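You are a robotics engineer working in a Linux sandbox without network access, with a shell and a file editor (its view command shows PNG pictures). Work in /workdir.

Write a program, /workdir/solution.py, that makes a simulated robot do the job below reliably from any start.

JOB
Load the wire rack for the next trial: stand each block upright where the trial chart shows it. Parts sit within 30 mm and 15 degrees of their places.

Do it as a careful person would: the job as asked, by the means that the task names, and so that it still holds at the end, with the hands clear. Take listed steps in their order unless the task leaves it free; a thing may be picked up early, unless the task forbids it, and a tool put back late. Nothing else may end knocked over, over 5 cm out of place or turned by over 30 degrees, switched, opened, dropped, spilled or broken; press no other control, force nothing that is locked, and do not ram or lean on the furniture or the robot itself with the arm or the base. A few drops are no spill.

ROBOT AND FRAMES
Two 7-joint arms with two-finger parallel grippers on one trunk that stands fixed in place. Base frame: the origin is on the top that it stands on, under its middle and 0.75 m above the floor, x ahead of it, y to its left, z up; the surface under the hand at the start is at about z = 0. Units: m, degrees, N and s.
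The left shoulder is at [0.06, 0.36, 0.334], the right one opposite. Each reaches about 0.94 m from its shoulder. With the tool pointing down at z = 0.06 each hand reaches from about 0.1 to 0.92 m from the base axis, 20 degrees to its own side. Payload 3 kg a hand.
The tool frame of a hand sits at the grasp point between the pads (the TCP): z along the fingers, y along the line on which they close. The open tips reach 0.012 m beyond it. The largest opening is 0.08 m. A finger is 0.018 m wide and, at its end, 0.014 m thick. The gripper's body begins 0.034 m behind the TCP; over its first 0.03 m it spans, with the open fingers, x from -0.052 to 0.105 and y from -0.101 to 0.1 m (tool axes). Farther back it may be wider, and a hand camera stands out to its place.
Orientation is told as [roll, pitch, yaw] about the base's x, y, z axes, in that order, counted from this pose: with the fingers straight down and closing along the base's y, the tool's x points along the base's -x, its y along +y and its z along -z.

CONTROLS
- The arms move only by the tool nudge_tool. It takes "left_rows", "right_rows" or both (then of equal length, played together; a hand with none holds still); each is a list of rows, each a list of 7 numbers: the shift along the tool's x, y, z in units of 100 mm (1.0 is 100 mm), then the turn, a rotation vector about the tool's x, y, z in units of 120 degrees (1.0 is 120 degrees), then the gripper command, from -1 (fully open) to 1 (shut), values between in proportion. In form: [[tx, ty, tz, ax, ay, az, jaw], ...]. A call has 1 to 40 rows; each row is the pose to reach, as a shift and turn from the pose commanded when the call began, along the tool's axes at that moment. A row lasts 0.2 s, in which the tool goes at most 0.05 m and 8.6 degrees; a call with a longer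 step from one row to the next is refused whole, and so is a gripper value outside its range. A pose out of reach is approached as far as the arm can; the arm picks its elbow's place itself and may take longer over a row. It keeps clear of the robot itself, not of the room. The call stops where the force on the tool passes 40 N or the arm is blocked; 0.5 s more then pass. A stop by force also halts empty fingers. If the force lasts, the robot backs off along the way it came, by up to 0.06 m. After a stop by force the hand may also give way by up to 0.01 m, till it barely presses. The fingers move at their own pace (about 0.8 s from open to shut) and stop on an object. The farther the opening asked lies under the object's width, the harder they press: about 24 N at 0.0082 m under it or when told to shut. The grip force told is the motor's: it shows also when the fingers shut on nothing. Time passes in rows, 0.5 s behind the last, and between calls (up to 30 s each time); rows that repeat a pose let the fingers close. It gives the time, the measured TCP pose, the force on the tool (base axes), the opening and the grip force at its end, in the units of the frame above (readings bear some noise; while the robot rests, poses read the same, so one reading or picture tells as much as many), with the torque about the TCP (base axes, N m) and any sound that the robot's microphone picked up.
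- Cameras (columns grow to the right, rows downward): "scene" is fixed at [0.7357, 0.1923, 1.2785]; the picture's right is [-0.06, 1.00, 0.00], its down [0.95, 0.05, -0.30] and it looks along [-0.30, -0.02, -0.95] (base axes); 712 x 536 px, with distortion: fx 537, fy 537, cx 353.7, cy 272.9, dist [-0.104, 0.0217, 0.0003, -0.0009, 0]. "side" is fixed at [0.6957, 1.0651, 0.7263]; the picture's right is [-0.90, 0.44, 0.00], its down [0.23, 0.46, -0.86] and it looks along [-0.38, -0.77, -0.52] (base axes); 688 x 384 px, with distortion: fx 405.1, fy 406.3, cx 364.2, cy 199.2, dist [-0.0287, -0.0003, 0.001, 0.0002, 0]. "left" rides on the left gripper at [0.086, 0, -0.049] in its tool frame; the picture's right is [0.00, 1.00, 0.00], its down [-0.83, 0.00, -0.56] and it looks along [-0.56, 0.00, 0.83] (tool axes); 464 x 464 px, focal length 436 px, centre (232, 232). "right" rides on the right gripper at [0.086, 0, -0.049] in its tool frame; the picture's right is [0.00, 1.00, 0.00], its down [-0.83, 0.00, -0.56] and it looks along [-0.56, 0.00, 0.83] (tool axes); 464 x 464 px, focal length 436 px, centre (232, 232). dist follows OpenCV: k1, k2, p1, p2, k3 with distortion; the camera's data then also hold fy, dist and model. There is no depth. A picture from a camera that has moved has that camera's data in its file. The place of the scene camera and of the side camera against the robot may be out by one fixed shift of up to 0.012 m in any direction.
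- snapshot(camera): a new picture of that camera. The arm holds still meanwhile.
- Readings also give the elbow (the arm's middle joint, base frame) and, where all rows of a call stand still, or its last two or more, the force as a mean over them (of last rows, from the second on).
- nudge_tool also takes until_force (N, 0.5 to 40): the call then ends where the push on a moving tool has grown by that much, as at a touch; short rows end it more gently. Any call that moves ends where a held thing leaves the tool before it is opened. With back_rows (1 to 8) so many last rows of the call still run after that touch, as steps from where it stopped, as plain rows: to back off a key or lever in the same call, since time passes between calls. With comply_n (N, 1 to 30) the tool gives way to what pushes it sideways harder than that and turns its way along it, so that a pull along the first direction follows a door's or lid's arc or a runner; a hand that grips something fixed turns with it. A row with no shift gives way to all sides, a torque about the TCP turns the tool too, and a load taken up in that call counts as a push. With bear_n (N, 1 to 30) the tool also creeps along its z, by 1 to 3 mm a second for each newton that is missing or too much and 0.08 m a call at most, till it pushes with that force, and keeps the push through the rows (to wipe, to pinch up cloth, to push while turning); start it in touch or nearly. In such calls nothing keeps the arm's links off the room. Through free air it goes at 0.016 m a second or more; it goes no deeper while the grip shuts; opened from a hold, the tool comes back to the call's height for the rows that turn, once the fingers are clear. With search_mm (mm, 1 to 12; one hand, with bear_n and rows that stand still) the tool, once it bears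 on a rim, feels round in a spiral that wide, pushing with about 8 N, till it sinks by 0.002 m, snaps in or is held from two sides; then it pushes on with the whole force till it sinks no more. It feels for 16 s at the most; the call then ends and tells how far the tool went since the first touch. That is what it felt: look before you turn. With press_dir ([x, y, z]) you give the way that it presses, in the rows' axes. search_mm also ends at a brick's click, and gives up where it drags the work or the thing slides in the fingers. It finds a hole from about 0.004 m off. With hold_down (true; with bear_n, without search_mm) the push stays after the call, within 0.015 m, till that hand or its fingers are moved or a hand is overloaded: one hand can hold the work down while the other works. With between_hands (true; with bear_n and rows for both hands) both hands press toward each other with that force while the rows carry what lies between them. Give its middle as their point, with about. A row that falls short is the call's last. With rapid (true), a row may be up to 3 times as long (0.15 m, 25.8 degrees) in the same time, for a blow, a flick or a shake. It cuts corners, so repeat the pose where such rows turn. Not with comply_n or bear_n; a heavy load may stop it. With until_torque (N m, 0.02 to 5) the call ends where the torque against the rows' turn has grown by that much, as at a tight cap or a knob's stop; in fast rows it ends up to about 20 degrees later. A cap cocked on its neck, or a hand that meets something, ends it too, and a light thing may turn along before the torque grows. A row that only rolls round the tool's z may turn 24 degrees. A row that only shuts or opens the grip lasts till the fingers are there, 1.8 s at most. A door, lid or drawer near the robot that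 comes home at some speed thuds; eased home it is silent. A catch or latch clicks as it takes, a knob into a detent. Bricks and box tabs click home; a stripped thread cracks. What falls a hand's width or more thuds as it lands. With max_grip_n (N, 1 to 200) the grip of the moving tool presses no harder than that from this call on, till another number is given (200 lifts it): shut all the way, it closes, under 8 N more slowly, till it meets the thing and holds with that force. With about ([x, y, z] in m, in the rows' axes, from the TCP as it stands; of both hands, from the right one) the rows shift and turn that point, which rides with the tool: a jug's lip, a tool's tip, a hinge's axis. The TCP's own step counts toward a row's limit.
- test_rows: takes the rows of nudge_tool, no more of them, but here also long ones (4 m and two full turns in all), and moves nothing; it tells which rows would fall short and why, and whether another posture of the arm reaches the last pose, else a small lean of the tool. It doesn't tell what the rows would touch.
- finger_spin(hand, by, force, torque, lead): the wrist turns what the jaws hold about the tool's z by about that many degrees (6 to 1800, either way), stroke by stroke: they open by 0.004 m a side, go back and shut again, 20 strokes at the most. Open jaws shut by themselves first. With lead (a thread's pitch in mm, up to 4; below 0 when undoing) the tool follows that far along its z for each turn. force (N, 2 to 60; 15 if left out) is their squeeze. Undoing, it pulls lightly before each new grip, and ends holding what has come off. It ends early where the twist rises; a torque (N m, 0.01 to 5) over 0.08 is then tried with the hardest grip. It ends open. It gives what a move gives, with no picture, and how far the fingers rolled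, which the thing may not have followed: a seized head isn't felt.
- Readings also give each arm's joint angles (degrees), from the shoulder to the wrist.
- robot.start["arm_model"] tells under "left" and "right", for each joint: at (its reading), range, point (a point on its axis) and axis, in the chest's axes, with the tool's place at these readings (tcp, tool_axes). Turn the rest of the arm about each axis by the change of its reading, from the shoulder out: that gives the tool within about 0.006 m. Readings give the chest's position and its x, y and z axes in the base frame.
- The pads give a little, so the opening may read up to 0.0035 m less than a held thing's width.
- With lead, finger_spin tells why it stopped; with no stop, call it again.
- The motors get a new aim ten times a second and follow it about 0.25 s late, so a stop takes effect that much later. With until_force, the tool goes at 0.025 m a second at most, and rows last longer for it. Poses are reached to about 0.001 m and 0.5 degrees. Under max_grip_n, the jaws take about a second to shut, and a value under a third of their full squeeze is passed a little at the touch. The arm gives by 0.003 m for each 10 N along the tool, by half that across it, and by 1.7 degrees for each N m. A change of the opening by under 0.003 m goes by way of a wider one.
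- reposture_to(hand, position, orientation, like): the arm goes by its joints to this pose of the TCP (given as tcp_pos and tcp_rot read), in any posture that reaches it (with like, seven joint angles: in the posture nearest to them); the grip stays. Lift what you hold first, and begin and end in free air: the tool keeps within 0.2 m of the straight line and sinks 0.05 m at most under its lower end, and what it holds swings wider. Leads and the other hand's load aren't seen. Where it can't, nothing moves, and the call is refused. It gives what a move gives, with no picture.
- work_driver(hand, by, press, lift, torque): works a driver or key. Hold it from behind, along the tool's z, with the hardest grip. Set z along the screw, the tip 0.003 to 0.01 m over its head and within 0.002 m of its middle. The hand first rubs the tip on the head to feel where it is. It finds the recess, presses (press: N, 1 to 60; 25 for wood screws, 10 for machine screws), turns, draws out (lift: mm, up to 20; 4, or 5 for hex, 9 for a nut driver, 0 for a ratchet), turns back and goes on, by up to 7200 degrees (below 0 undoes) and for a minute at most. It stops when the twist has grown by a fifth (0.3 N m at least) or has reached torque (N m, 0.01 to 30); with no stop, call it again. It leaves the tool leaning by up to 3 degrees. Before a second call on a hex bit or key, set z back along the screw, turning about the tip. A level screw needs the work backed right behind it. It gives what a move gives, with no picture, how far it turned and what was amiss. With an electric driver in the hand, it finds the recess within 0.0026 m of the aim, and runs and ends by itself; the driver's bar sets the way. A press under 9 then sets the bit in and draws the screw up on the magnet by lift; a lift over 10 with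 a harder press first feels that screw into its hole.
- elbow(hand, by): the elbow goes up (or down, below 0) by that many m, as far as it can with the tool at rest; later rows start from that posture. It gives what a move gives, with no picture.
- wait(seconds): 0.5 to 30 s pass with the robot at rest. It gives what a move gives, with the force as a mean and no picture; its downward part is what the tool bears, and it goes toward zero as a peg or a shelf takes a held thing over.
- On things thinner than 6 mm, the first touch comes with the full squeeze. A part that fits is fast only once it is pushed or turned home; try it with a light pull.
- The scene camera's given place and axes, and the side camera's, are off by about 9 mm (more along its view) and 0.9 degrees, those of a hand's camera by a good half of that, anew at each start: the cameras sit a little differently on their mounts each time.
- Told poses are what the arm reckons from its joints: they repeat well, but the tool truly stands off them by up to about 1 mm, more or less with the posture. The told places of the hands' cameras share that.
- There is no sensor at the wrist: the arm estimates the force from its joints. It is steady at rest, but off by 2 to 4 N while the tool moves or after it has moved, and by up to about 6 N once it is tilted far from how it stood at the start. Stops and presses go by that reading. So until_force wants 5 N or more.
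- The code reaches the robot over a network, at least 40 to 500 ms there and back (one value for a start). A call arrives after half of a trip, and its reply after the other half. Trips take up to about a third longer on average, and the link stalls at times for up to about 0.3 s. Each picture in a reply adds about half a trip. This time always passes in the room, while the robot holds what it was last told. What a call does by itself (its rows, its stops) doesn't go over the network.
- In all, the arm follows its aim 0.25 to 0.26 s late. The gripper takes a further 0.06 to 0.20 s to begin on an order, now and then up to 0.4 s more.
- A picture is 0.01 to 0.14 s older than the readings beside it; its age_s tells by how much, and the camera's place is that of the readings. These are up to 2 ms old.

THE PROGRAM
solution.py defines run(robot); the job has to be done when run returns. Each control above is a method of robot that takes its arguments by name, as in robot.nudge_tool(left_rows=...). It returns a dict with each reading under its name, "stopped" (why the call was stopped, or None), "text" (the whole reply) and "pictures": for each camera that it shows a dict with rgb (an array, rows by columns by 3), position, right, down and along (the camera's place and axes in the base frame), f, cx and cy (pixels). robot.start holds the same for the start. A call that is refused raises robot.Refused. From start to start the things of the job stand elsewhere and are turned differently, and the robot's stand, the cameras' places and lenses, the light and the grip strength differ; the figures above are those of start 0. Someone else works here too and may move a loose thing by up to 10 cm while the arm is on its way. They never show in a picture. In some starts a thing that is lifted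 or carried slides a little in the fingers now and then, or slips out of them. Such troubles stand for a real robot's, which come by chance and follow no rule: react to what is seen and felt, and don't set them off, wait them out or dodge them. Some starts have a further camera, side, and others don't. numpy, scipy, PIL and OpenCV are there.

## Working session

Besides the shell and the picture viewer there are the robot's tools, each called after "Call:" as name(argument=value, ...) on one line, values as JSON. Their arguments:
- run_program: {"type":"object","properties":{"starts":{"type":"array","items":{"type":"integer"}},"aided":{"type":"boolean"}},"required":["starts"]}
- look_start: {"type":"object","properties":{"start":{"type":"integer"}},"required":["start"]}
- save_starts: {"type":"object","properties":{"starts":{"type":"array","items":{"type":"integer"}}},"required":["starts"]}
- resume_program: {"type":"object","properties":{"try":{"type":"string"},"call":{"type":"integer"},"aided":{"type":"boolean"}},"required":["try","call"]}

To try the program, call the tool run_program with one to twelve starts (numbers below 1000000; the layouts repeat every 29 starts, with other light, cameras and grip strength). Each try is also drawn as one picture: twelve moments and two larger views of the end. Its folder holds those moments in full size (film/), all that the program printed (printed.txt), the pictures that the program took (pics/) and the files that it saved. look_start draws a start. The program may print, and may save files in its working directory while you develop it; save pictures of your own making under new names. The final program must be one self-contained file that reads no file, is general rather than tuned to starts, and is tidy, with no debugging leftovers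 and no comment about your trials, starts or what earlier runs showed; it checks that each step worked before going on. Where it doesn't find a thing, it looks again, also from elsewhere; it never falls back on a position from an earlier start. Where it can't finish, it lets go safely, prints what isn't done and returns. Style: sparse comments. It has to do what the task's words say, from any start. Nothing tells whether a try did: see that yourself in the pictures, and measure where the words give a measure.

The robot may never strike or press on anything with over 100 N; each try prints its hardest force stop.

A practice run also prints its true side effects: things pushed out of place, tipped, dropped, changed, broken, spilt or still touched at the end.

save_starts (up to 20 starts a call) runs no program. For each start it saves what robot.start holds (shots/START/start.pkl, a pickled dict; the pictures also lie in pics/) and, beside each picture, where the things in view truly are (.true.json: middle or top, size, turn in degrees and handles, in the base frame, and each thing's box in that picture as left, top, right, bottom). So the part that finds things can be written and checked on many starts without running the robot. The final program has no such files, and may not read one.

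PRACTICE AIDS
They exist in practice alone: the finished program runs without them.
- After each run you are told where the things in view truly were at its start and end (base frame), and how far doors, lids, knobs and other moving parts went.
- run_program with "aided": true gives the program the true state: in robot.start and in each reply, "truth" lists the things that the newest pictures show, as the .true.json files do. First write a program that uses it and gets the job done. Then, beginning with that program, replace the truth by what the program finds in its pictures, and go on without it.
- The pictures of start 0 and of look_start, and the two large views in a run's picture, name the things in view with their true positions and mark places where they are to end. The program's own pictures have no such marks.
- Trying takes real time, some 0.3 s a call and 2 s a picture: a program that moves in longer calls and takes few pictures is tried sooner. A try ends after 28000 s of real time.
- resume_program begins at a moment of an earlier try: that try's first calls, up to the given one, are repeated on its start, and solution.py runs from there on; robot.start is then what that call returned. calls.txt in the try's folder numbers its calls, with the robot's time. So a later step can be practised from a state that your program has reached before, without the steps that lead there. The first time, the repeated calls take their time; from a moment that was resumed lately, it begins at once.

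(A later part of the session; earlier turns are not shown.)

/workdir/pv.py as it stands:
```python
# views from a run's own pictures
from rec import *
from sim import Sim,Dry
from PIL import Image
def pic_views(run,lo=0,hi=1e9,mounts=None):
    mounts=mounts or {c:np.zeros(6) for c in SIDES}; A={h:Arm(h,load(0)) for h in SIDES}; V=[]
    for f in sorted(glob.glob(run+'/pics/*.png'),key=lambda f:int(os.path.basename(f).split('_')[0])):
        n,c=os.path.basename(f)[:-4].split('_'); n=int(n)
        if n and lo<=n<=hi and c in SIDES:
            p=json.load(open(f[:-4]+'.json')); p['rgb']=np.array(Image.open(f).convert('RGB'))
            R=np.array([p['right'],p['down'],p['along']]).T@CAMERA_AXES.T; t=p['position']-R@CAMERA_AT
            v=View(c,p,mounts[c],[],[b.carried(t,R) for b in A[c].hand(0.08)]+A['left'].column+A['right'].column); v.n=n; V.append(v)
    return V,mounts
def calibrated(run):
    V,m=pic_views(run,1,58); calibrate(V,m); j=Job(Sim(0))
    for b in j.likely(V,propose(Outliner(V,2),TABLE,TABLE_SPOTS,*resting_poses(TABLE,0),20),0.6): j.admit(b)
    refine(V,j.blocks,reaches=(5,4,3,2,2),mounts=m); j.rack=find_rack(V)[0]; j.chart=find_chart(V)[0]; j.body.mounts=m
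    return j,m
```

Call:
run_program(starts=[87,88,89,90,91,92,93,94,95,96,97,98])

```text
start 87: the program ran to its end; ended at 2595 s after 1009 calls; force stops 0; side effects: none; picture: runs/020_start87/film.png
truly, at the start (base frame, m): block middle [0.359, 0.031, 0.052], turned 130.0 degrees; block middle [0.333, 0.304, 0.052], turned 18.0 degrees; block middle [0.227, -0.211, 0.052], turned -79.0 degrees; block middle [0.562, 0.55, 0.052], turned 70.0 degrees; block middle [0.315, -0.181, 0.05], turned 170.0 degrees; block middle [0.218, 0.591, 0.054], turned -35.0 degrees; block middle [0.335, 0.404, 0.053], turned -92.0 degrees; block middle [0.519, 0.35, 0.265], turned 8.0 degrees; block middle [0.257, -0.087, 0.052], turned -36.0 degrees; block middle [0.408, 0.57, 0.05], turned -74.0 degrees; block middle [0.188, 0.442, 0.051], turned 43.0 degrees; block middle [0.114, -0.051, 0.052], turned -88.0 degrees; wire basket rack middle [0.523, 0.201, 0.24], turned 1.0 degrees; table monitor screen middle [0.762, 0.257, 0.329], turned to 0.1 degrees (shut -12.0, open 4.0); table monitor power key middle [0.735, 0.011, 0.169], slid to -0.0 (shut 0.0, open 0.002)
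truly, at the end (base frame, m): block middle [0.532, 0.353, 0.469], turned -89.0 degrees; block middle [0.534, 0.252, 0.469], turned -89.0 degrees; block middle [0.538, 0.153, 0.469], turned -89.0 degrees; block middle [0.538, 0.052, 0.469], turned 90.0 degrees; block middle [0.516, 0.343, 0.261], turned 6.0 degrees; block middle [0.521, 0.249, 0.264], turned 1.0 degrees; block middle [0.522, 0.155, 0.263], turned 1.0 degrees; block middle [0.522, 0.06, 0.265], turned -4.0 degrees; block middle [0.503, 0.344, 0.058], turned 96.0 degrees; block middle [0.506, 0.242, 0.056], turned 1.0 degrees; block middle [0.5, 0.155, 0.057], turned 91.0 degrees; block middle [0.507, 0.061, 0.058], turned 86.0 degrees
truly, parts that move: table monitor screen turns from -12 (shut) to 4 (open) degrees: 0.1 at the start, 0.1 to 0.1 on the way, 0.1 at the end; table monitor power key slides from 0 (shut) to 2 (open) mm: -0 at the start, -0 to -0 on the way, -0 at the end; depth camera head turns from -27 (shut) to 10 (open) degrees: 0.3 at the start, 0.3 to 0.3 on the way, 0.3 at the end; back monitor screen turns from -12 (shut) to 4 (open) degrees: 0 at the start, 0 to 0 on the way, 0 at the end
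The block for place 1 of the top shelf: it has left the hand
The block for place 1 of the top shelf: it is not seen where it should be
The block for place 1 of the top shelf: it is not seen where it should be
The block for place 1 of the middle shelf: it has left the hand
The block for place 2 of the middle shelf: it has left the hand
The block for place 1 of the bottom shelf: it is not seen where it should be
The block for place 3 of the bottom shelf: it is not seen where it should be
The block for place 3 of the bottom shelf: it has left the hand
The block for place 3 of the bottom shelf: it is not seen where it should be
The block for place 3 of the bottom shelf: stopped in row 8 (left hand): the held thing left the tool; the commanded pose is now the measured one
All blocks stand where the chart shows them.

start 88: the program ran to its end; ended at 1029 s after 429 calls; force stops 0; side effects: none; picture: runs/020_start88/film.png
truly, at the start (base frame, m): block middle [0.189, -0.169, 0.052], turned -25.0 degrees; block middle [0.383, 0.25, 0.052], turned -13.0 degrees; block middle [0.254, -0.339, 0.052], turned -30.0 degrees; block middle [0.518, 0.459, 0.052], turned 39.0 degrees; block middle [0.153, -0.254, 0.05], turned -146.0 degrees; block middle [0.183, 0.43, 0.054], turned 156.0 degrees; block middle [0.136, 0.176, 0.053], turned -118.0 degrees; block middle [0.519, 0.25, 0.265], turned 8.0 degrees; block middle [0.142, -0.038, 0.052], turned -16.0 degrees; block middle [0.42, 0.433, 0.05], turned 175.0 degrees; block middle [0.292, 0.103, 0.051], turned -117.0 degrees; block middle [0.35, -0.004, 0.052], turned -162.0 degrees; wire basket rack middle [0.523, 0.101, 0.24], turned 1.0 degrees; table monitor screen middle [0.762, 0.157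, 0.329], turned to 0.1 degrees (shut -12.0, open 4.0); depth camera head middle [0.359, 0.856, 0.536], turned to 0.3 degrees (shut -27.0, open 10.0); depth camera middle [0.359, 0.864, 0.475], turned -1.0 degrees
truly, at the end (base frame, m): block middle [0.538, 0.252, 0.468], turned 91.0 degrees; block middle [0.535, 0.152, 0.469], turned 0.0 degrees; block middle [0.537, 0.052, 0.469], turned 0.0 degrees; block middle [0.539, -0.045, 0.469], turned 0.0 degrees; block middle [0.525, 0.243, 0.261], turned 6.0 degrees; block middle [0.524, 0.148, 0.264], turned -90.0 degrees; block middle [0.52, 0.054, 0.264], turned 86.0 degrees; block middle [0.522, -0.038, 0.265], turned -4.0 degrees; block middle [0.502, 0.238, 0.058], turned -90.0 degrees; block middle [0.502, 0.148, 0.056], turned -95.0 degrees; block middle [0.504, 0.055, 0.057], turned 0.0 degrees; block middle [0.511, -0.036, 0.058], turned -90.0 degrees; depth camera head middle [0.359, 0.856, 0.536], turned to 0.3 degrees (shut -27.0, open 10.0); depth camera middle [0.359, 0.864, 0.475], turned -1.0 degrees
truly, parts that move: table monitor screen turns from -12 (shut) to 4 (open) degrees: 0.1 at the start, 0.1 to 0.1 on the way, 0.1 at the end; depth camera head turns from -27 (shut) to 10 (open) degrees: 0.3 at the start, 0.3 to 0.3 on the way, 0.3 at the end; back monitor screen turns from -12 (shut) to 4 (open) degrees: 0 at the start, 0 to 0 on the way, 0 at the end; table monitor power key slides from 0 (shut) to 2 (open) mm: -0 at the start, -0 to -0 on the way, -0 at the end
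The block for place 3 of the middle shelf: it is not seen where it should be
The block for place 1 of the bottom shelf: it is not seen where it should be
All blocks stand where the chart shows them.

start 89: the program ran to its end; ended at 1757 s after 731 calls; force stops 0; side effects: none; picture: runs/020_start89/film.png
truly, at the start (base frame, m): block middle [0.307, -0.116, 0.052], turned -77.0 degrees; block middle [0.312, 0.227, 0.052], turned -129.0 degrees; block middle [0.204, -0.44, 0.052], turned 140.0 degrees; block middle [0.546, 0.423, 0.052], turned -51.0 degrees; block middle [0.19, -0.232, 0.05], turned 18.0 degrees; block middle [0.322, 0.493, 0.054], turned -126.0 degrees; block middle [0.432, 0.419, 0.053], turned 130.0 degrees; block middle [0.519, 0.2, 0.265], turned 8.0 degrees; block middle [0.298, -0.326, 0.052], turned 34.0 degrees; block middle [0.214, 0.254, 0.05], turned 18.0 degrees; block middle [0.2, -0.084, 0.051], turned -179.0 degrees; block middle [0.283, 0.041, 0.052], turned 52.0 degrees; depth camera head middle [0.359, 0.806, 0.536], turned to 0.3 degrees (shut -27.0, open 10.0); depth camera middle [0.359, 0.814, 0.475], turned -1.0 degrees; wire basket rack middle [0.523, 0.051, 0.24], turned 1.0 degrees; back monitor screen middle [0.316, 0.823, 0.307], turned to 0.0 degrees (shut -12.0, open 4.0)
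truly, at the end (base frame, m): block middle [0.532, 0.201, 0.469], turned 1.0 degrees; block middle [0.533, 0.101, 0.469], turned 91.0 degrees; block middle [0.534, 0.001, 0.469], turned -89.0 degrees; block middle [0.537, -0.099, 0.469], turned 91.0 degrees; block middle [0.51, 0.187, 0.262], turned 90.0 degrees; block middle [0.523, 0.098, 0.264], turned -89.0 degrees; block middle [0.521, 0.004, 0.263], turned 1.0 degrees; block middle [0.525, -0.089, 0.265], turned -3.0 degrees; block middle [0.504, 0.192, 0.058], turned 96.0 degrees; block middle [0.5, 0.097, 0.056], turned -94.0 degrees; block middle [0.509, 0.004, 0.057], turned -90.0 degrees; block middle [0.508, -0.09, 0.058], turned 86.0 degrees; depth camera head middle [0.359, 0.806, 0.536], turned to 0.3 degrees (shut -27.0, open 10.0); depth camera middle [0.359, 0.814, 0.475], turned -1.0 degrees
truly, parts that move: depth camera head turns from -27 (shut) to 10 (open) degrees: 0.3 at the start, 0.3 to 0.3 on the way, 0.3 at the end; back monitor screen turns from -12 (shut) to 4 (open) degrees: 0 at the start, 0 to 0 on the way, 0 at the end; table monitor screen turns from -12 (shut) to 4 (open) degrees: 0.1 at the start, 0.1 to 0.1 on the way, 0.1 at the end; table monitor power key slides from 0 (shut) to 2 (open) mm: -0 at the start, -0 to -0 on the way, -0 at the end
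The block for place 3 of the middle shelf: stopped in row 12 (left hand): the held thing left the tool; the commanded pose is now the measured one
The block for place 3 of the middle shelf: it has slid in the fingers
The block for place 3 of the middle shelf: it has left the hand
The block for place 1 of the bottom shelf: it has slid in the fingers
All blocks stand where the chart shows them.

start 90: the program ran to its end; ended at 1320 s after 487 calls; force stops 0; side effects: none; picture: runs/020_start90/film.png
truly, at the start (base frame, m): block middle [0.324, -0.053, 0.052], turned -24.0 degrees; block middle [0.312, 0.413, 0.052], turned 8.0 degrees; block middle [0.152, -0.261, 0.052], turned 32.0 degrees; block middle [0.569, 0.36, 0.052], turned 161.0 degrees; block middle [0.287, -0.397, 0.05], turned 172.0 degrees; block middle [0.196, 0.419, 0.054], turned -45.0 degrees; block middle [0.214, 0.247, 0.053], turned 121.0 degrees; block middle [0.516, 0.149, 0.265], turned 9.0 degrees; block middle [0.265, -0.284, 0.052], turned -113.0 degrees; block middle [0.436, 0.34, 0.05], turned 20.0 degrees; block middle [0.358, 0.206, 0.051], turned -17.0 degrees; block middle [0.18, -0.148, 0.052], turned -115.0 degrees; table monitor power key middle [0.735, -0.189, 0.169], slid to -0.0 (shut 0.0, open 0.002); depth camera head middle [0.359, 0.756, 0.536], turned to 0.3 degrees (shut -27.0, open 10.0); depth camera middle [0.359, 0.764, 0.475], turned -1.0 degrees; trial chart middle [0.633, -0.55, 0.124], turned -125.0 degrees
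truly, at the end (base frame, m): block middle [0.528, 0.153, 0.469], turned 92.0 degrees; block middle [0.532, 0.052, 0.469], turned 92.0 degrees; block middle [0.535, -0.049, 0.469], turned 92.0 degrees; block middle [0.537, -0.15, 0.469], turned -88.0 degrees; block middle [0.511, 0.141, 0.261], turned 6.0 degrees; block middle [0.511, 0.047, 0.265], turned 92.0 degrees; block middle [0.519, -0.047, 0.264], turned 2.0 degrees; block middle [0.526, -0.141, 0.265], turned -2.0 degrees; block middle [0.49, 0.136, 0.058], turned 91.0 degrees; block middle [0.496, 0.046, 0.056], turned -178.0 degrees; block middle [0.5, -0.047, 0.057], turned -93.0 degrees; block middle [0.509, -0.14, 0.058], turned -3.0 degrees; depth camera head middle [0.359, 0.756, 0.536], turned to 0.3 degrees (shut -27.0, open 10.0); depth camera middle [0.359, 0.764, 0.475], turned -1.0 degrees; back monitor screen middle [0.316, 0.773, 0.307], turned to 0.0 degrees (shut -12.0, open 4.0)
truly, parts that move: table monitor power key slides from 0 (shut) to 2 (open) mm: -0 at the start, -0 to -0 on the way, -0 at the end; depth camera head turns from -27 (shut) to 10 (open) degrees: 0.3 at the start, 0.3 to 0.3 on the way, 0.3 at the end; back monitor screen turns from -12 (shut) to 4 (open) degrees: 0 at the start, 0 to 0 on the way, 0 at the end; table monitor screen turns from -12 (shut) to 4 (open) degrees: 0.1 at the start, 0.1 to 0.1 on the way, 0.1 at the end
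The block for place 3 of the bottom shelf: it is not seen where it should be
The block for place 3 of the bottom shelf: it is not seen where it should be
The block for place 3 of the middle shelf: it is not seen where it should be
All blocks stand where the chart shows them.

start 91: the program ran to its end; ended at 1295 s after 469 calls; force stops 0; side effects: none; picture: runs/020_start91/film.png
truly, at the start (base frame, m): block middle [0.134, -0.068, 0.052], turned -131.0 degrees; block middle [0.38, 0.337, 0.052], turned -16.0 degrees; block middle [0.189, -0.253, 0.052], turned 10.0 degrees; block middle [0.554, 0.521, 0.052], turned -94.0 degrees; block middle [0.114, 0.079, 0.05], turned 99.0 degrees; block middle [0.048, 0.498, 0.054], turned 180.0 degrees; block middle [0.255, 0.589, 0.053], turned 179.0 degrees; block middle [0.519, 0.35, 0.265], turned 8.0 degrees; block middle [0.373, -0.075, 0.052], turned 110.0 degrees; block middle [0.355, 0.554, 0.05], turned 157.0 degrees; block middle [0.212, 0.289, 0.051], turned -178.0 degrees; block middle [0.368, 0.196, 0.052], turned 91.0 degrees; wire basket rack middle [0.523, 0.201, 0.24], turned 1.0 degrees; table monitor screen middle [0.762, 0.257, 0.329], turned to 0.1 degrees (shut -12.0, open 4.0); table monitor power key middle [0.735, 0.011, 0.169], slid to -0.0 (shut 0.0, open 0.002)
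truly, at the end (base frame, m): block middle [0.534, 0.35, 0.469], turned 91.0 degrees; block middle [0.534, 0.25, 0.469], turned 0.0 degrees; block middle [0.536, 0.15, 0.469], turned 90.0 degrees; block middle [0.536, 0.049, 0.469], turned 0.0 degrees; block middle [0.518, 0.342, 0.261], turned -85.0 degrees; block middle [0.521, 0.247, 0.264], turned -89.0 degrees; block middle [0.52, 0.154, 0.264], turned 0.0 degrees; block middle [0.523, 0.059, 0.265], turned -4.0 degrees; block middle [0.506, 0.342, 0.058], turned 6.0 degrees; block middle [0.498, 0.247, 0.056], turned -84.0 degrees; block middle [0.507, 0.154, 0.057], turned 1.0 degrees; block middle [0.507, 0.059, 0.058], turned 85.0 degrees
truly, parts that move: table monitor screen turns from -12 (shut) to 4 (open) degrees: 0.1 at the start, 0.1 to 0.1 on the way, 0.1 at the end; table monitor power key slides from 0 (shut) to 2 (open) mm: -0 at the start, -0 to -0 on the way, -0 at the end; depth camera head turns from -27 (shut) to 10 (open) degrees: 0.3 at the start, 0.3 to 0.3 on the way, 0.3 at the end; back monitor screen turns from -12 (shut) to 4 (open) degrees: 0 at the start, 0 to 0 on the way, 0 at the end
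The block for place 1 of the middle shelf: it has slid in the fingers
The block for place 3 of the middle shelf: it is not seen where it should be
The block for place 3 of the bottom shelf: it is not seen where it should be
All blocks stand where the chart shows them.

start 92: the simulator could not run this start; take another

start 93: the program ran to its end; ended at 1219 s after 488 calls; force stops 0; side effects: none; picture: runs/020_start93/film.png
truly, at the start (base frame, m): block middle [0.203, -0.268, 0.052], turned -153.0 degrees; block middle [0.359, 0.025, 0.052], turned 173.0 degrees; block middle [0.366, -0.189, 0.052], turned -17.0 degrees; block middle [0.527, 0.391, 0.052], turned 179.0 degrees; block middle [0.227, -0.434, 0.05], turned -58.0 degrees; block middle [0.322, 0.328, 0.054], turned -91.0 degrees; block middle [0.169, 0.208, 0.053], turned 15.0 degrees; block middle [0.519, 0.15, 0.265], turned 8.0 degrees; block middle [0.337, -0.278, 0.052], turned -95.0 degrees; block middle [0.378, 0.23, 0.05], turned -36.0 degrees; block middle [0.157, 0.074, 0.051], turned 178.0 degrees; block middle [0.267, 0.025, 0.052], turned -117.0 degrees; wire basket rack middle [0.523, 0.001, 0.24], turned 1.0 degrees; depth camera head middle [0.359, 0.756, 0.536], turned to 0.3 degrees (shut -27.0, open 10.0); table monitor screen middle [0.762, 0.057, 0.329], turned to 0.1 degrees (shut -12.0, open 4.0); back monitor screen middle [0.316, 0.773, 0.307], turned to 0.0 degrees (shut -12.0, open 4.0)
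truly, at the end (base frame, m): block middle [0.532, 0.152, 0.469], turned 1.0 degrees; block middle [0.534, 0.051, 0.469], turned -89.0 degrees; block middle [0.537, -0.049, 0.469], turned 0.0 degrees; block middle [0.537, -0.148, 0.469], turned 91.0 degrees; block middle [0.519, 0.143, 0.261], turned 97.0 degrees; block middle [0.522, 0.049, 0.264], turned 2.0 degrees; block middle [0.52, -0.046, 0.264], turned -89.0 degrees; block middle [0.523, -0.14, 0.265], turned -4.0 degrees; block middle [0.504, 0.142, 0.058], turned 6.0 degrees; block middle [0.507, 0.048, 0.056], turned 91.0 degrees; block middle [0.501, -0.045, 0.057], turned 1.0 degrees; block middle [0.5, -0.136, 0.059], turned -180.0 degrees; depth camera head middle [0.359, 0.756, 0.536], turned to 0.3 degrees (shut -27.0, open 10.0); back monitor screen middle [0.316, 0.773, 0.307], turned to 0.0 degrees (shut -12.0, open 4.0)
truly, parts that move: depth camera head turns from -27 (shut) to 10 (open) degrees: 0.3 at the start, 0.3 to 0.3 on the way, 0.3 at the end; table monitor screen turns from -12 (shut) to 4 (open) degrees: 0.1 at the start, 0.1 to 0.1 on the way, 0.1 at the end; back monitor screen turns from -12 (shut) to 4 (open) degrees: 0 at the start, 0 to 0 on the way, 0 at the end; table monitor power key slides from 0 (shut) to 2 (open) mm: -0 at the start, -0 to -0 on the way, -0 at the end
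The block for place 4 of the top shelf: stopped in row 6 (left hand): the force on the tool changed by as much as was asked; the commanded pose now lies on the row's line, as far along as the tool got
The block for place 1 of the bottom shelf: it is not seen where it should be
All blocks stand where the chart shows them.

start 94: the program ran to its end; ended at 1103 s after 415 calls; force stops 0; side effects: none; picture: runs/020_start94/film.png
truly, at the start (base frame, m): block middle [0.357, -0.121, 0.052], turned -171.0 degrees; block middle [0.174, 0.083, 0.052], turned 168.0 degrees; block middle [0.332, -0.556, 0.052], turned -2.0 degrees; block middle [0.451, 0.383, 0.052], turned -146.0 degrees; block middle [0.235, -0.163, 0.05], turned -171.0 degrees; block middle [0.204, 0.385, 0.054], turned 9.0 degrees; block middle [0.263, 0.003, 0.053], turned -116.0 degrees; block middle [0.519, 0.15, 0.265], turned 8.0 degrees; block middle [0.219, -0.41, 0.052], turned 111.0 degrees; block middle [0.337, 0.406, 0.05], turned -178.0 degrees; block middle [0.291, 0.221, 0.051], turned -133.0 degrees; block middle [0.315, -0.263, 0.052], turned -74.0 degrees; wire basket rack middle [0.523, 0.001, 0.24], turned 1.0 degrees; depth camera head middle [0.359, 0.756, 0.536], turned to 0.3 degrees (shut -27.0, open 10.0); depth camera middle [0.359, 0.764, 0.475], turned -1.0 degrees
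truly, at the end (base frame, m): block middle [0.532, 0.151, 0.469], turned -89.0 degrees; block middle [0.533, 0.05, 0.469], turned 91.0 degrees; block middle [0.533, -0.049, 0.469], turned 1.0 degrees; block middle [0.536, -0.15, 0.469], turned -90.0 degrees; block middle [0.517, 0.142, 0.261], turned -84.0 degrees; block middle [0.519, 0.048, 0.265], turned 1.0 degrees; block middle [0.518, -0.047, 0.264], turned 1.0 degrees; block middle [0.522, -0.141, 0.265], turned -4.0 degrees; block middle [0.503, 0.142, 0.058], turned -84.0 degrees; block middle [0.503, 0.047, 0.056], turned 1.0 degrees; block middle [0.507, -0.046, 0.057], turned 91.0 degrees; block middle [0.507, -0.14, 0.058], turned 175.0 degrees; depth camera head middle [0.359, 0.756, 0.536], turned to 0.3 degrees (shut -27.0, open 10.0); depth camera middle [0.359, 0.764, 0.475], turned -1.0 degrees; back monitor screen middle [0.316, 0.773, 0.307], turned to 0.0 degrees (shut -12.0, open 4.0)
truly, parts that move: depth camera head turns from -27 (shut) to 10 (open) degrees: 0.3 at the start, 0.3 to 0.3 on the way, 0.3 at the end; back monitor screen turns from -12 (shut) to 4 (open) degrees: 0 at the start, 0 to 0 on the way, 0 at the end; table monitor screen turns from -12 (shut) to 4 (open) degrees: 0.1 at the start, 0.1 to 0.1 on the way, 0.1 at the end; table monitor power key slides from 0 (shut) to 2 (open) mm: -0 at the start, -0 to -0 on the way, -0 at the end
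All blocks stand where the chart shows them.

start 95: the program ran to its end; ended at 1431 s after 500 calls; force stops 0; side effects: none; picture: runs/020_start95/film.png
truly, at the start (base frame, m): block middle [0.305, 0.009, 0.052], turned -134.0 degrees; block middle [0.197, 0.416, 0.052], turned 0.0 degrees; block middle [0.099, -0.155, 0.052], turned -103.0 degrees; block middle [0.526, 0.431, 0.052], turned 172.0 degrees; block middle [0.303, -0.349, 0.05], turned 133.0 degrees; block middle [0.204, 0.318, 0.054], turned 106.0 degrees; block middle [0.256, 0.499, 0.053], turned -128.0 degrees; block middle [0.519, 0.25, 0.265], turned 8.0 degrees; block middle [0.333, -0.189, 0.052], turned 118.0 degrees; block middle [0.352, 0.213, 0.05], turned -175.0 degrees; block middle [0.143, 0.054, 0.051], turned 166.0 degrees; block middle [0.222, 0.154, 0.052], turned -55.0 degrees; wire basket rack middle [0.523, 0.101, 0.24], turned 1.0 degrees; table monitor screen middle [0.762, 0.157, 0.329], turned to 0.1 degrees (shut -12.0, open 4.0); depth camera head middle [0.359, 0.856, 0.536], turned to 0.3 degrees (shut -27.0, open 10.0); depth camera middle [0.359, 0.864, 0.475], turned -1.0 degrees
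truly, at the end (base frame, m): block middle [0.532, 0.251, 0.469], turned -89.0 degrees; block middle [0.532, 0.15, 0.469], turned -90.0 degrees; block middle [0.534, 0.051, 0.469], turned 1.0 degrees; block middle [0.536, -0.05, 0.469], turned -90.0 degrees; block middle [0.519, 0.242, 0.261], turned 6.0 degrees; block middle [0.519, 0.148, 0.265], turned 0.0 degrees; block middle [0.52, 0.054, 0.264], turned 1.0 degrees; block middle [0.522, -0.04, 0.265], turned -3.0 degrees; block middle [0.506, 0.242, 0.058], turned 5.0 degrees; block middle [0.498, 0.147, 0.056], turned 90.0 degrees; block middle [0.505, 0.053, 0.057], turned 1.0 degrees; block middle [0.509, -0.036, 0.058], turned -89.0 degrees; depth camera head middle [0.359, 0.856, 0.536], turned to 0.3 degrees (shut -27.0, open 10.0); depth camera middle [0.359, 0.864, 0.475], turned -1.0 degrees
truly, parts that move: table monitor screen turns from -12 (shut) to 4 (open) degrees: 0.1 at the start, 0.1 to 0.1 on the way, 0.1 at the end; depth camera head turns from -27 (shut) to 10 (open) degrees: 0.3 at the start, 0.3 to 0.3 on the way, 0.3 at the end; back monitor screen turns from -12 (shut) to 4 (open) degrees: 0 at the start, 0 to 0 on the way, 0 at the end; table monitor power key slides from 0 (shut) to 2 (open) mm: -0 at the start, -0 to -0 on the way, -0 at the end
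The block for place 3 of the top shelf: no way found
The block for place 2 of the middle shelf: the arm fell short
All blocks stand where the chart shows them.

start 96: the program ran to its end; ended at 1094 s after 436 calls; force stops 0; side effects: none; picture: runs/020_start96/film.png
truly, at the start (base frame, m): block middle [0.359, 0.001, 0.052], turned 89.0 degrees; block middle [0.359, -0.114, 0.052], turned 127.0 degrees; block middle [0.176, -0.265, 0.052], turned 137.0 degrees; block middle [0.519, 0.345, 0.052], turned -53.0 degrees; block middle [0.156, -0.202, 0.05], turned -64.0 degrees; block middle [0.373, 0.334, 0.054], turned 46.0 degrees; block middle [0.384, 0.128, 0.053], turned -174.0 degrees; block middle [0.519, 0.15, 0.265], turned 8.0 degrees; block middle [0.331, -0.245, 0.052], turned -131.0 degrees; block middle [0.344, 0.442, 0.05], turned 112.0 degrees; block middle [0.187, 0.007, 0.051], turned 128.0 degrees; block middle [0.372, 0.229, 0.052], turned 42.0 degrees; wire basket rack middle [0.523, 0.001, 0.24], turned 1.0 degrees; depth camera head middle [0.359, 0.756, 0.536], turned to 0.3 degrees (shut -27.0, open 10.0); depth camera middle [0.359, 0.764, 0.475], turned -1.0 degrees; table monitor screen middle [0.762, 0.057, 0.329], turned to 0.1 degrees (shut -12.0, open 4.0)
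truly, at the end (base frame, m): block middle [0.535, 0.15, 0.469], turned 91.0 degrees; block middle [0.535, 0.049, 0.469], turned 91.0 degrees; block middle [0.538, -0.05, 0.469], turned -89.0 degrees; block middle [0.538, -0.144, 0.469], turned -89.0 degrees; block middle [0.519, 0.141, 0.261], turned 5.0 degrees; block middle [0.521, 0.045, 0.264], turned -180.0 degrees; block middle [0.525, -0.047, 0.263], turned -89.0 degrees; block middle [0.523, -0.142, 0.265], turned -4.0 degrees; block middle [0.506, 0.136, 0.058], turned -90.0 degrees; block middle [0.51, 0.044, 0.055], turned -90.0 degrees; block middle [0.513, -0.048, 0.056], turned 0.0 degrees; block middle [0.502, -0.137, 0.059], turned 1.0 degrees; depth camera head middle [0.359, 0.756, 0.536], turned to 0.3 degrees (shut -27.0, open 10.0); depth camera middle [0.359, 0.764, 0.475], turned -1.0 degrees; back monitor screen middle [0.316, 0.773, 0.307], turned to 0.0 degrees (shut -12.0, open 4.0)
truly, parts that move: depth camera head turns from -27 (shut) to 10 (open) degrees: 0.3 at the start, 0.3 to 0.3 on the way, 0.3 at the end; table monitor screen turns from -12 (shut) to 4 (open) degrees: 0.1 at the start, 0.1 to 0.1 on the way, 0.1 at the end; back monitor screen turns from -12 (shut) to 4 (open) degrees: 0 at the start, 0 to 0 on the way, 0 at the end; table monitor power key slides from 0 (shut) to 2 (open) mm: -0 at the start, -0 to -0 on the way, -0 at the end
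All blocks stand where the chart shows them.

start 97: the program ran to its end; ended at 1390 s after 546 calls; force stops 0; side effects: none; picture: runs/020_start97/film.png
truly, at the start (base frame, m): block middle [0.248, 0.037, 0.052], turned -90.0 degrees; block middle [0.178, 0.217, 0.052], turned 98.0 degrees; block middle [0.313, -0.168, 0.052], turned -147.0 degrees; block middle [0.491, 0.592, 0.052], turned 7.0 degrees; block middle [0.142, -0.111, 0.05], turned 55.0 degrees; block middle [0.232, 0.357, 0.054], turned -19.0 degrees; block middle [0.384, 0.506, 0.053], turned 73.0 degrees; block middle [0.519, 0.35, 0.265], turned 8.0 degrees; block middle [0.156, -0.242, 0.052], turned 54.0 degrees; block middle [0.366, 0.387, 0.05], turned -117.0 degrees; block middle [0.36, 0.283, 0.051], turned -114.0 degrees; block middle [0.363, 0.048, 0.052], turned -73.0 degrees; wire basket rack middle [0.523, 0.201, 0.24], turned 1.0 degrees
truly, at the end (base frame, m): block middle [0.533, 0.351, 0.469], turned -89.0 degrees; block middle [0.534, 0.25, 0.469], turned 1.0 degrees; block middle [0.532, 0.15, 0.469], turned 1.0 degrees; block middle [0.536, 0.049, 0.469], turned 0.0 degrees; block middle [0.517, 0.337, 0.261], turned -89.0 degrees; block middle [0.518, 0.246, 0.265], turned -179.0 degrees; block middle [0.52, 0.152, 0.264], turned 92.0 degrees; block middle [0.524, 0.06, 0.265], turned -4.0 degrees; block middle [0.505, 0.341, 0.058], turned -84.0 degrees; block middle [0.506, 0.247, 0.056], turned 91.0 degrees; block middle [0.498, 0.153, 0.057], turned 0.0 degrees; block middle [0.498, 0.061, 0.059], turned 1.0 degrees
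truly, parts that move: depth camera head turns from -27 (shut) to 10 (open) degrees: 0.3 at the start, 0.3 to 0.3 on the way, 0.3 at the end; table monitor screen turns from -12 (shut) to 4 (open) degrees: 0.1 at the start, 0.1 to 0.1 on the way, 0.1 at the end; back monitor screen turns from -12 (shut) to 4 (open) degrees: 0 at the start, 0 to 0 on the way, 0 at the end; table monitor power key slides from 0 (shut) to 2 (open) mm: -0 at the start, -0 to -0 on the way, -0 at the end
The block for place 1 of the top shelf: it is not seen where it should be
The block for place 2 of the middle shelf: it is not seen where it should be
The block for place 2 of the middle shelf: it is not seen where it should be
All blocks stand where the chart shows them.

start 98: the program ran to its end; ended at 1028 s after 424 calls; force stops 0; side effects: none; picture: runs/020_start98/film.png
truly, at the start (base frame, m): block middle [0.318, 0.195, 0.052], turned -121.0 degrees; block middle [0.179, 0.557, 0.052], turned -57.0 degrees; block middle [0.248, 0.067, 0.052], turned 31.0 degrees; block middle [0.547, 0.714, 0.052], turned -48.0 degrees; block middle [0.214, -0.095, 0.05], turned 135.0 degrees; block middle [0.342, 0.55, 0.054], turned -166.0 degrees; block middle [0.173, 0.712, 0.053], turned -83.0 degrees; block middle [0.519, 0.55, 0.265], turned 8.0 degrees; block middle [0.294, 0.33, 0.052], turned 81.0 degrees; block middle [0.393, 0.739, 0.05], turned 32.0 degrees; block middle [0.169, 0.191, 0.051], turned -50.0 degrees; block middle [0.178, 0.464, 0.052], turned 74.0 degrees; wire basket rack middle [0.523, 0.401, 0.24], turned 1.0 degrees; table monitor screen middle [0.762, 0.457, 0.329], turned to 0.1 degrees (shut -12.0, open 4.0)
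truly, at the end (base frame, m): block middle [0.534, 0.552, 0.469], turned 0.0 degrees; block middle [0.537, 0.453, 0.469], turned 91.0 degrees; block middle [0.535, 0.353, 0.469], turned 1.0 degrees; block middle [0.536, 0.252, 0.469], turned 1.0 degrees; block middle [0.521, 0.543, 0.261], turned -85.0 degrees; block middle [0.522, 0.45, 0.264], turned -89.0 degrees; block middle [0.522, 0.355, 0.263], turned 1.0 degrees; block middle [0.525, 0.261, 0.265], turned -3.0 degrees; block middle [0.505, 0.543, 0.058], turned 6.0 degrees; block middle [0.5, 0.449, 0.056], turned 86.0 degrees; block middle [0.508, 0.354, 0.057], turned 90.0 degrees; block middle [0.512, 0.265, 0.058], turned -179.0 degrees
truly, parts that move: table monitor screen turns from -12 (shut) to 4 (open) degrees: 0.1 at the start, 0.1 to 0.1 on the way, 0.1 at the end; back monitor screen turns from -12 (shut) to 4 (open) degrees: 0 at the start, 0 to 0 on the way, 0 at the end; table monitor power key slides from 0 (shut) to 2 (open) mm: -0 at the start, -0 to -0 on the way, -0 at the end
The block for place 1 of the bottom shelf: it is not seen where it should be
All blocks stand where the chart shows them.
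```

```bash
cd /workdir; ls runs/020_start87; cat endpics.py; python endpics.py runs/020_start{87,88,89,90,91,93}; cp v/a.png v/e1.png; python endpics.py runs/020_start{94,95,96,97,98}; cp v/a.png v/e2.png
```

```text
calls.txt
film
film.png
pics
printed.txt
solution.py
from pv import *
ims=[]
for run in sys.argv[1:]:
    N=sorted(int(os.path.basename(f).split('_')[0]) for f in glob.glob(run+'/pics/*.png'))
    V,_=pic_views(run,N[-4])
    for v in (V[1],V[3]): ims.append(cv2.putText(v.rgb[::-1,::-1].copy(),run.split('start')[1],(3,25),0,0.9,(0,255,0),2))
save('a',grid(ims,4))
```

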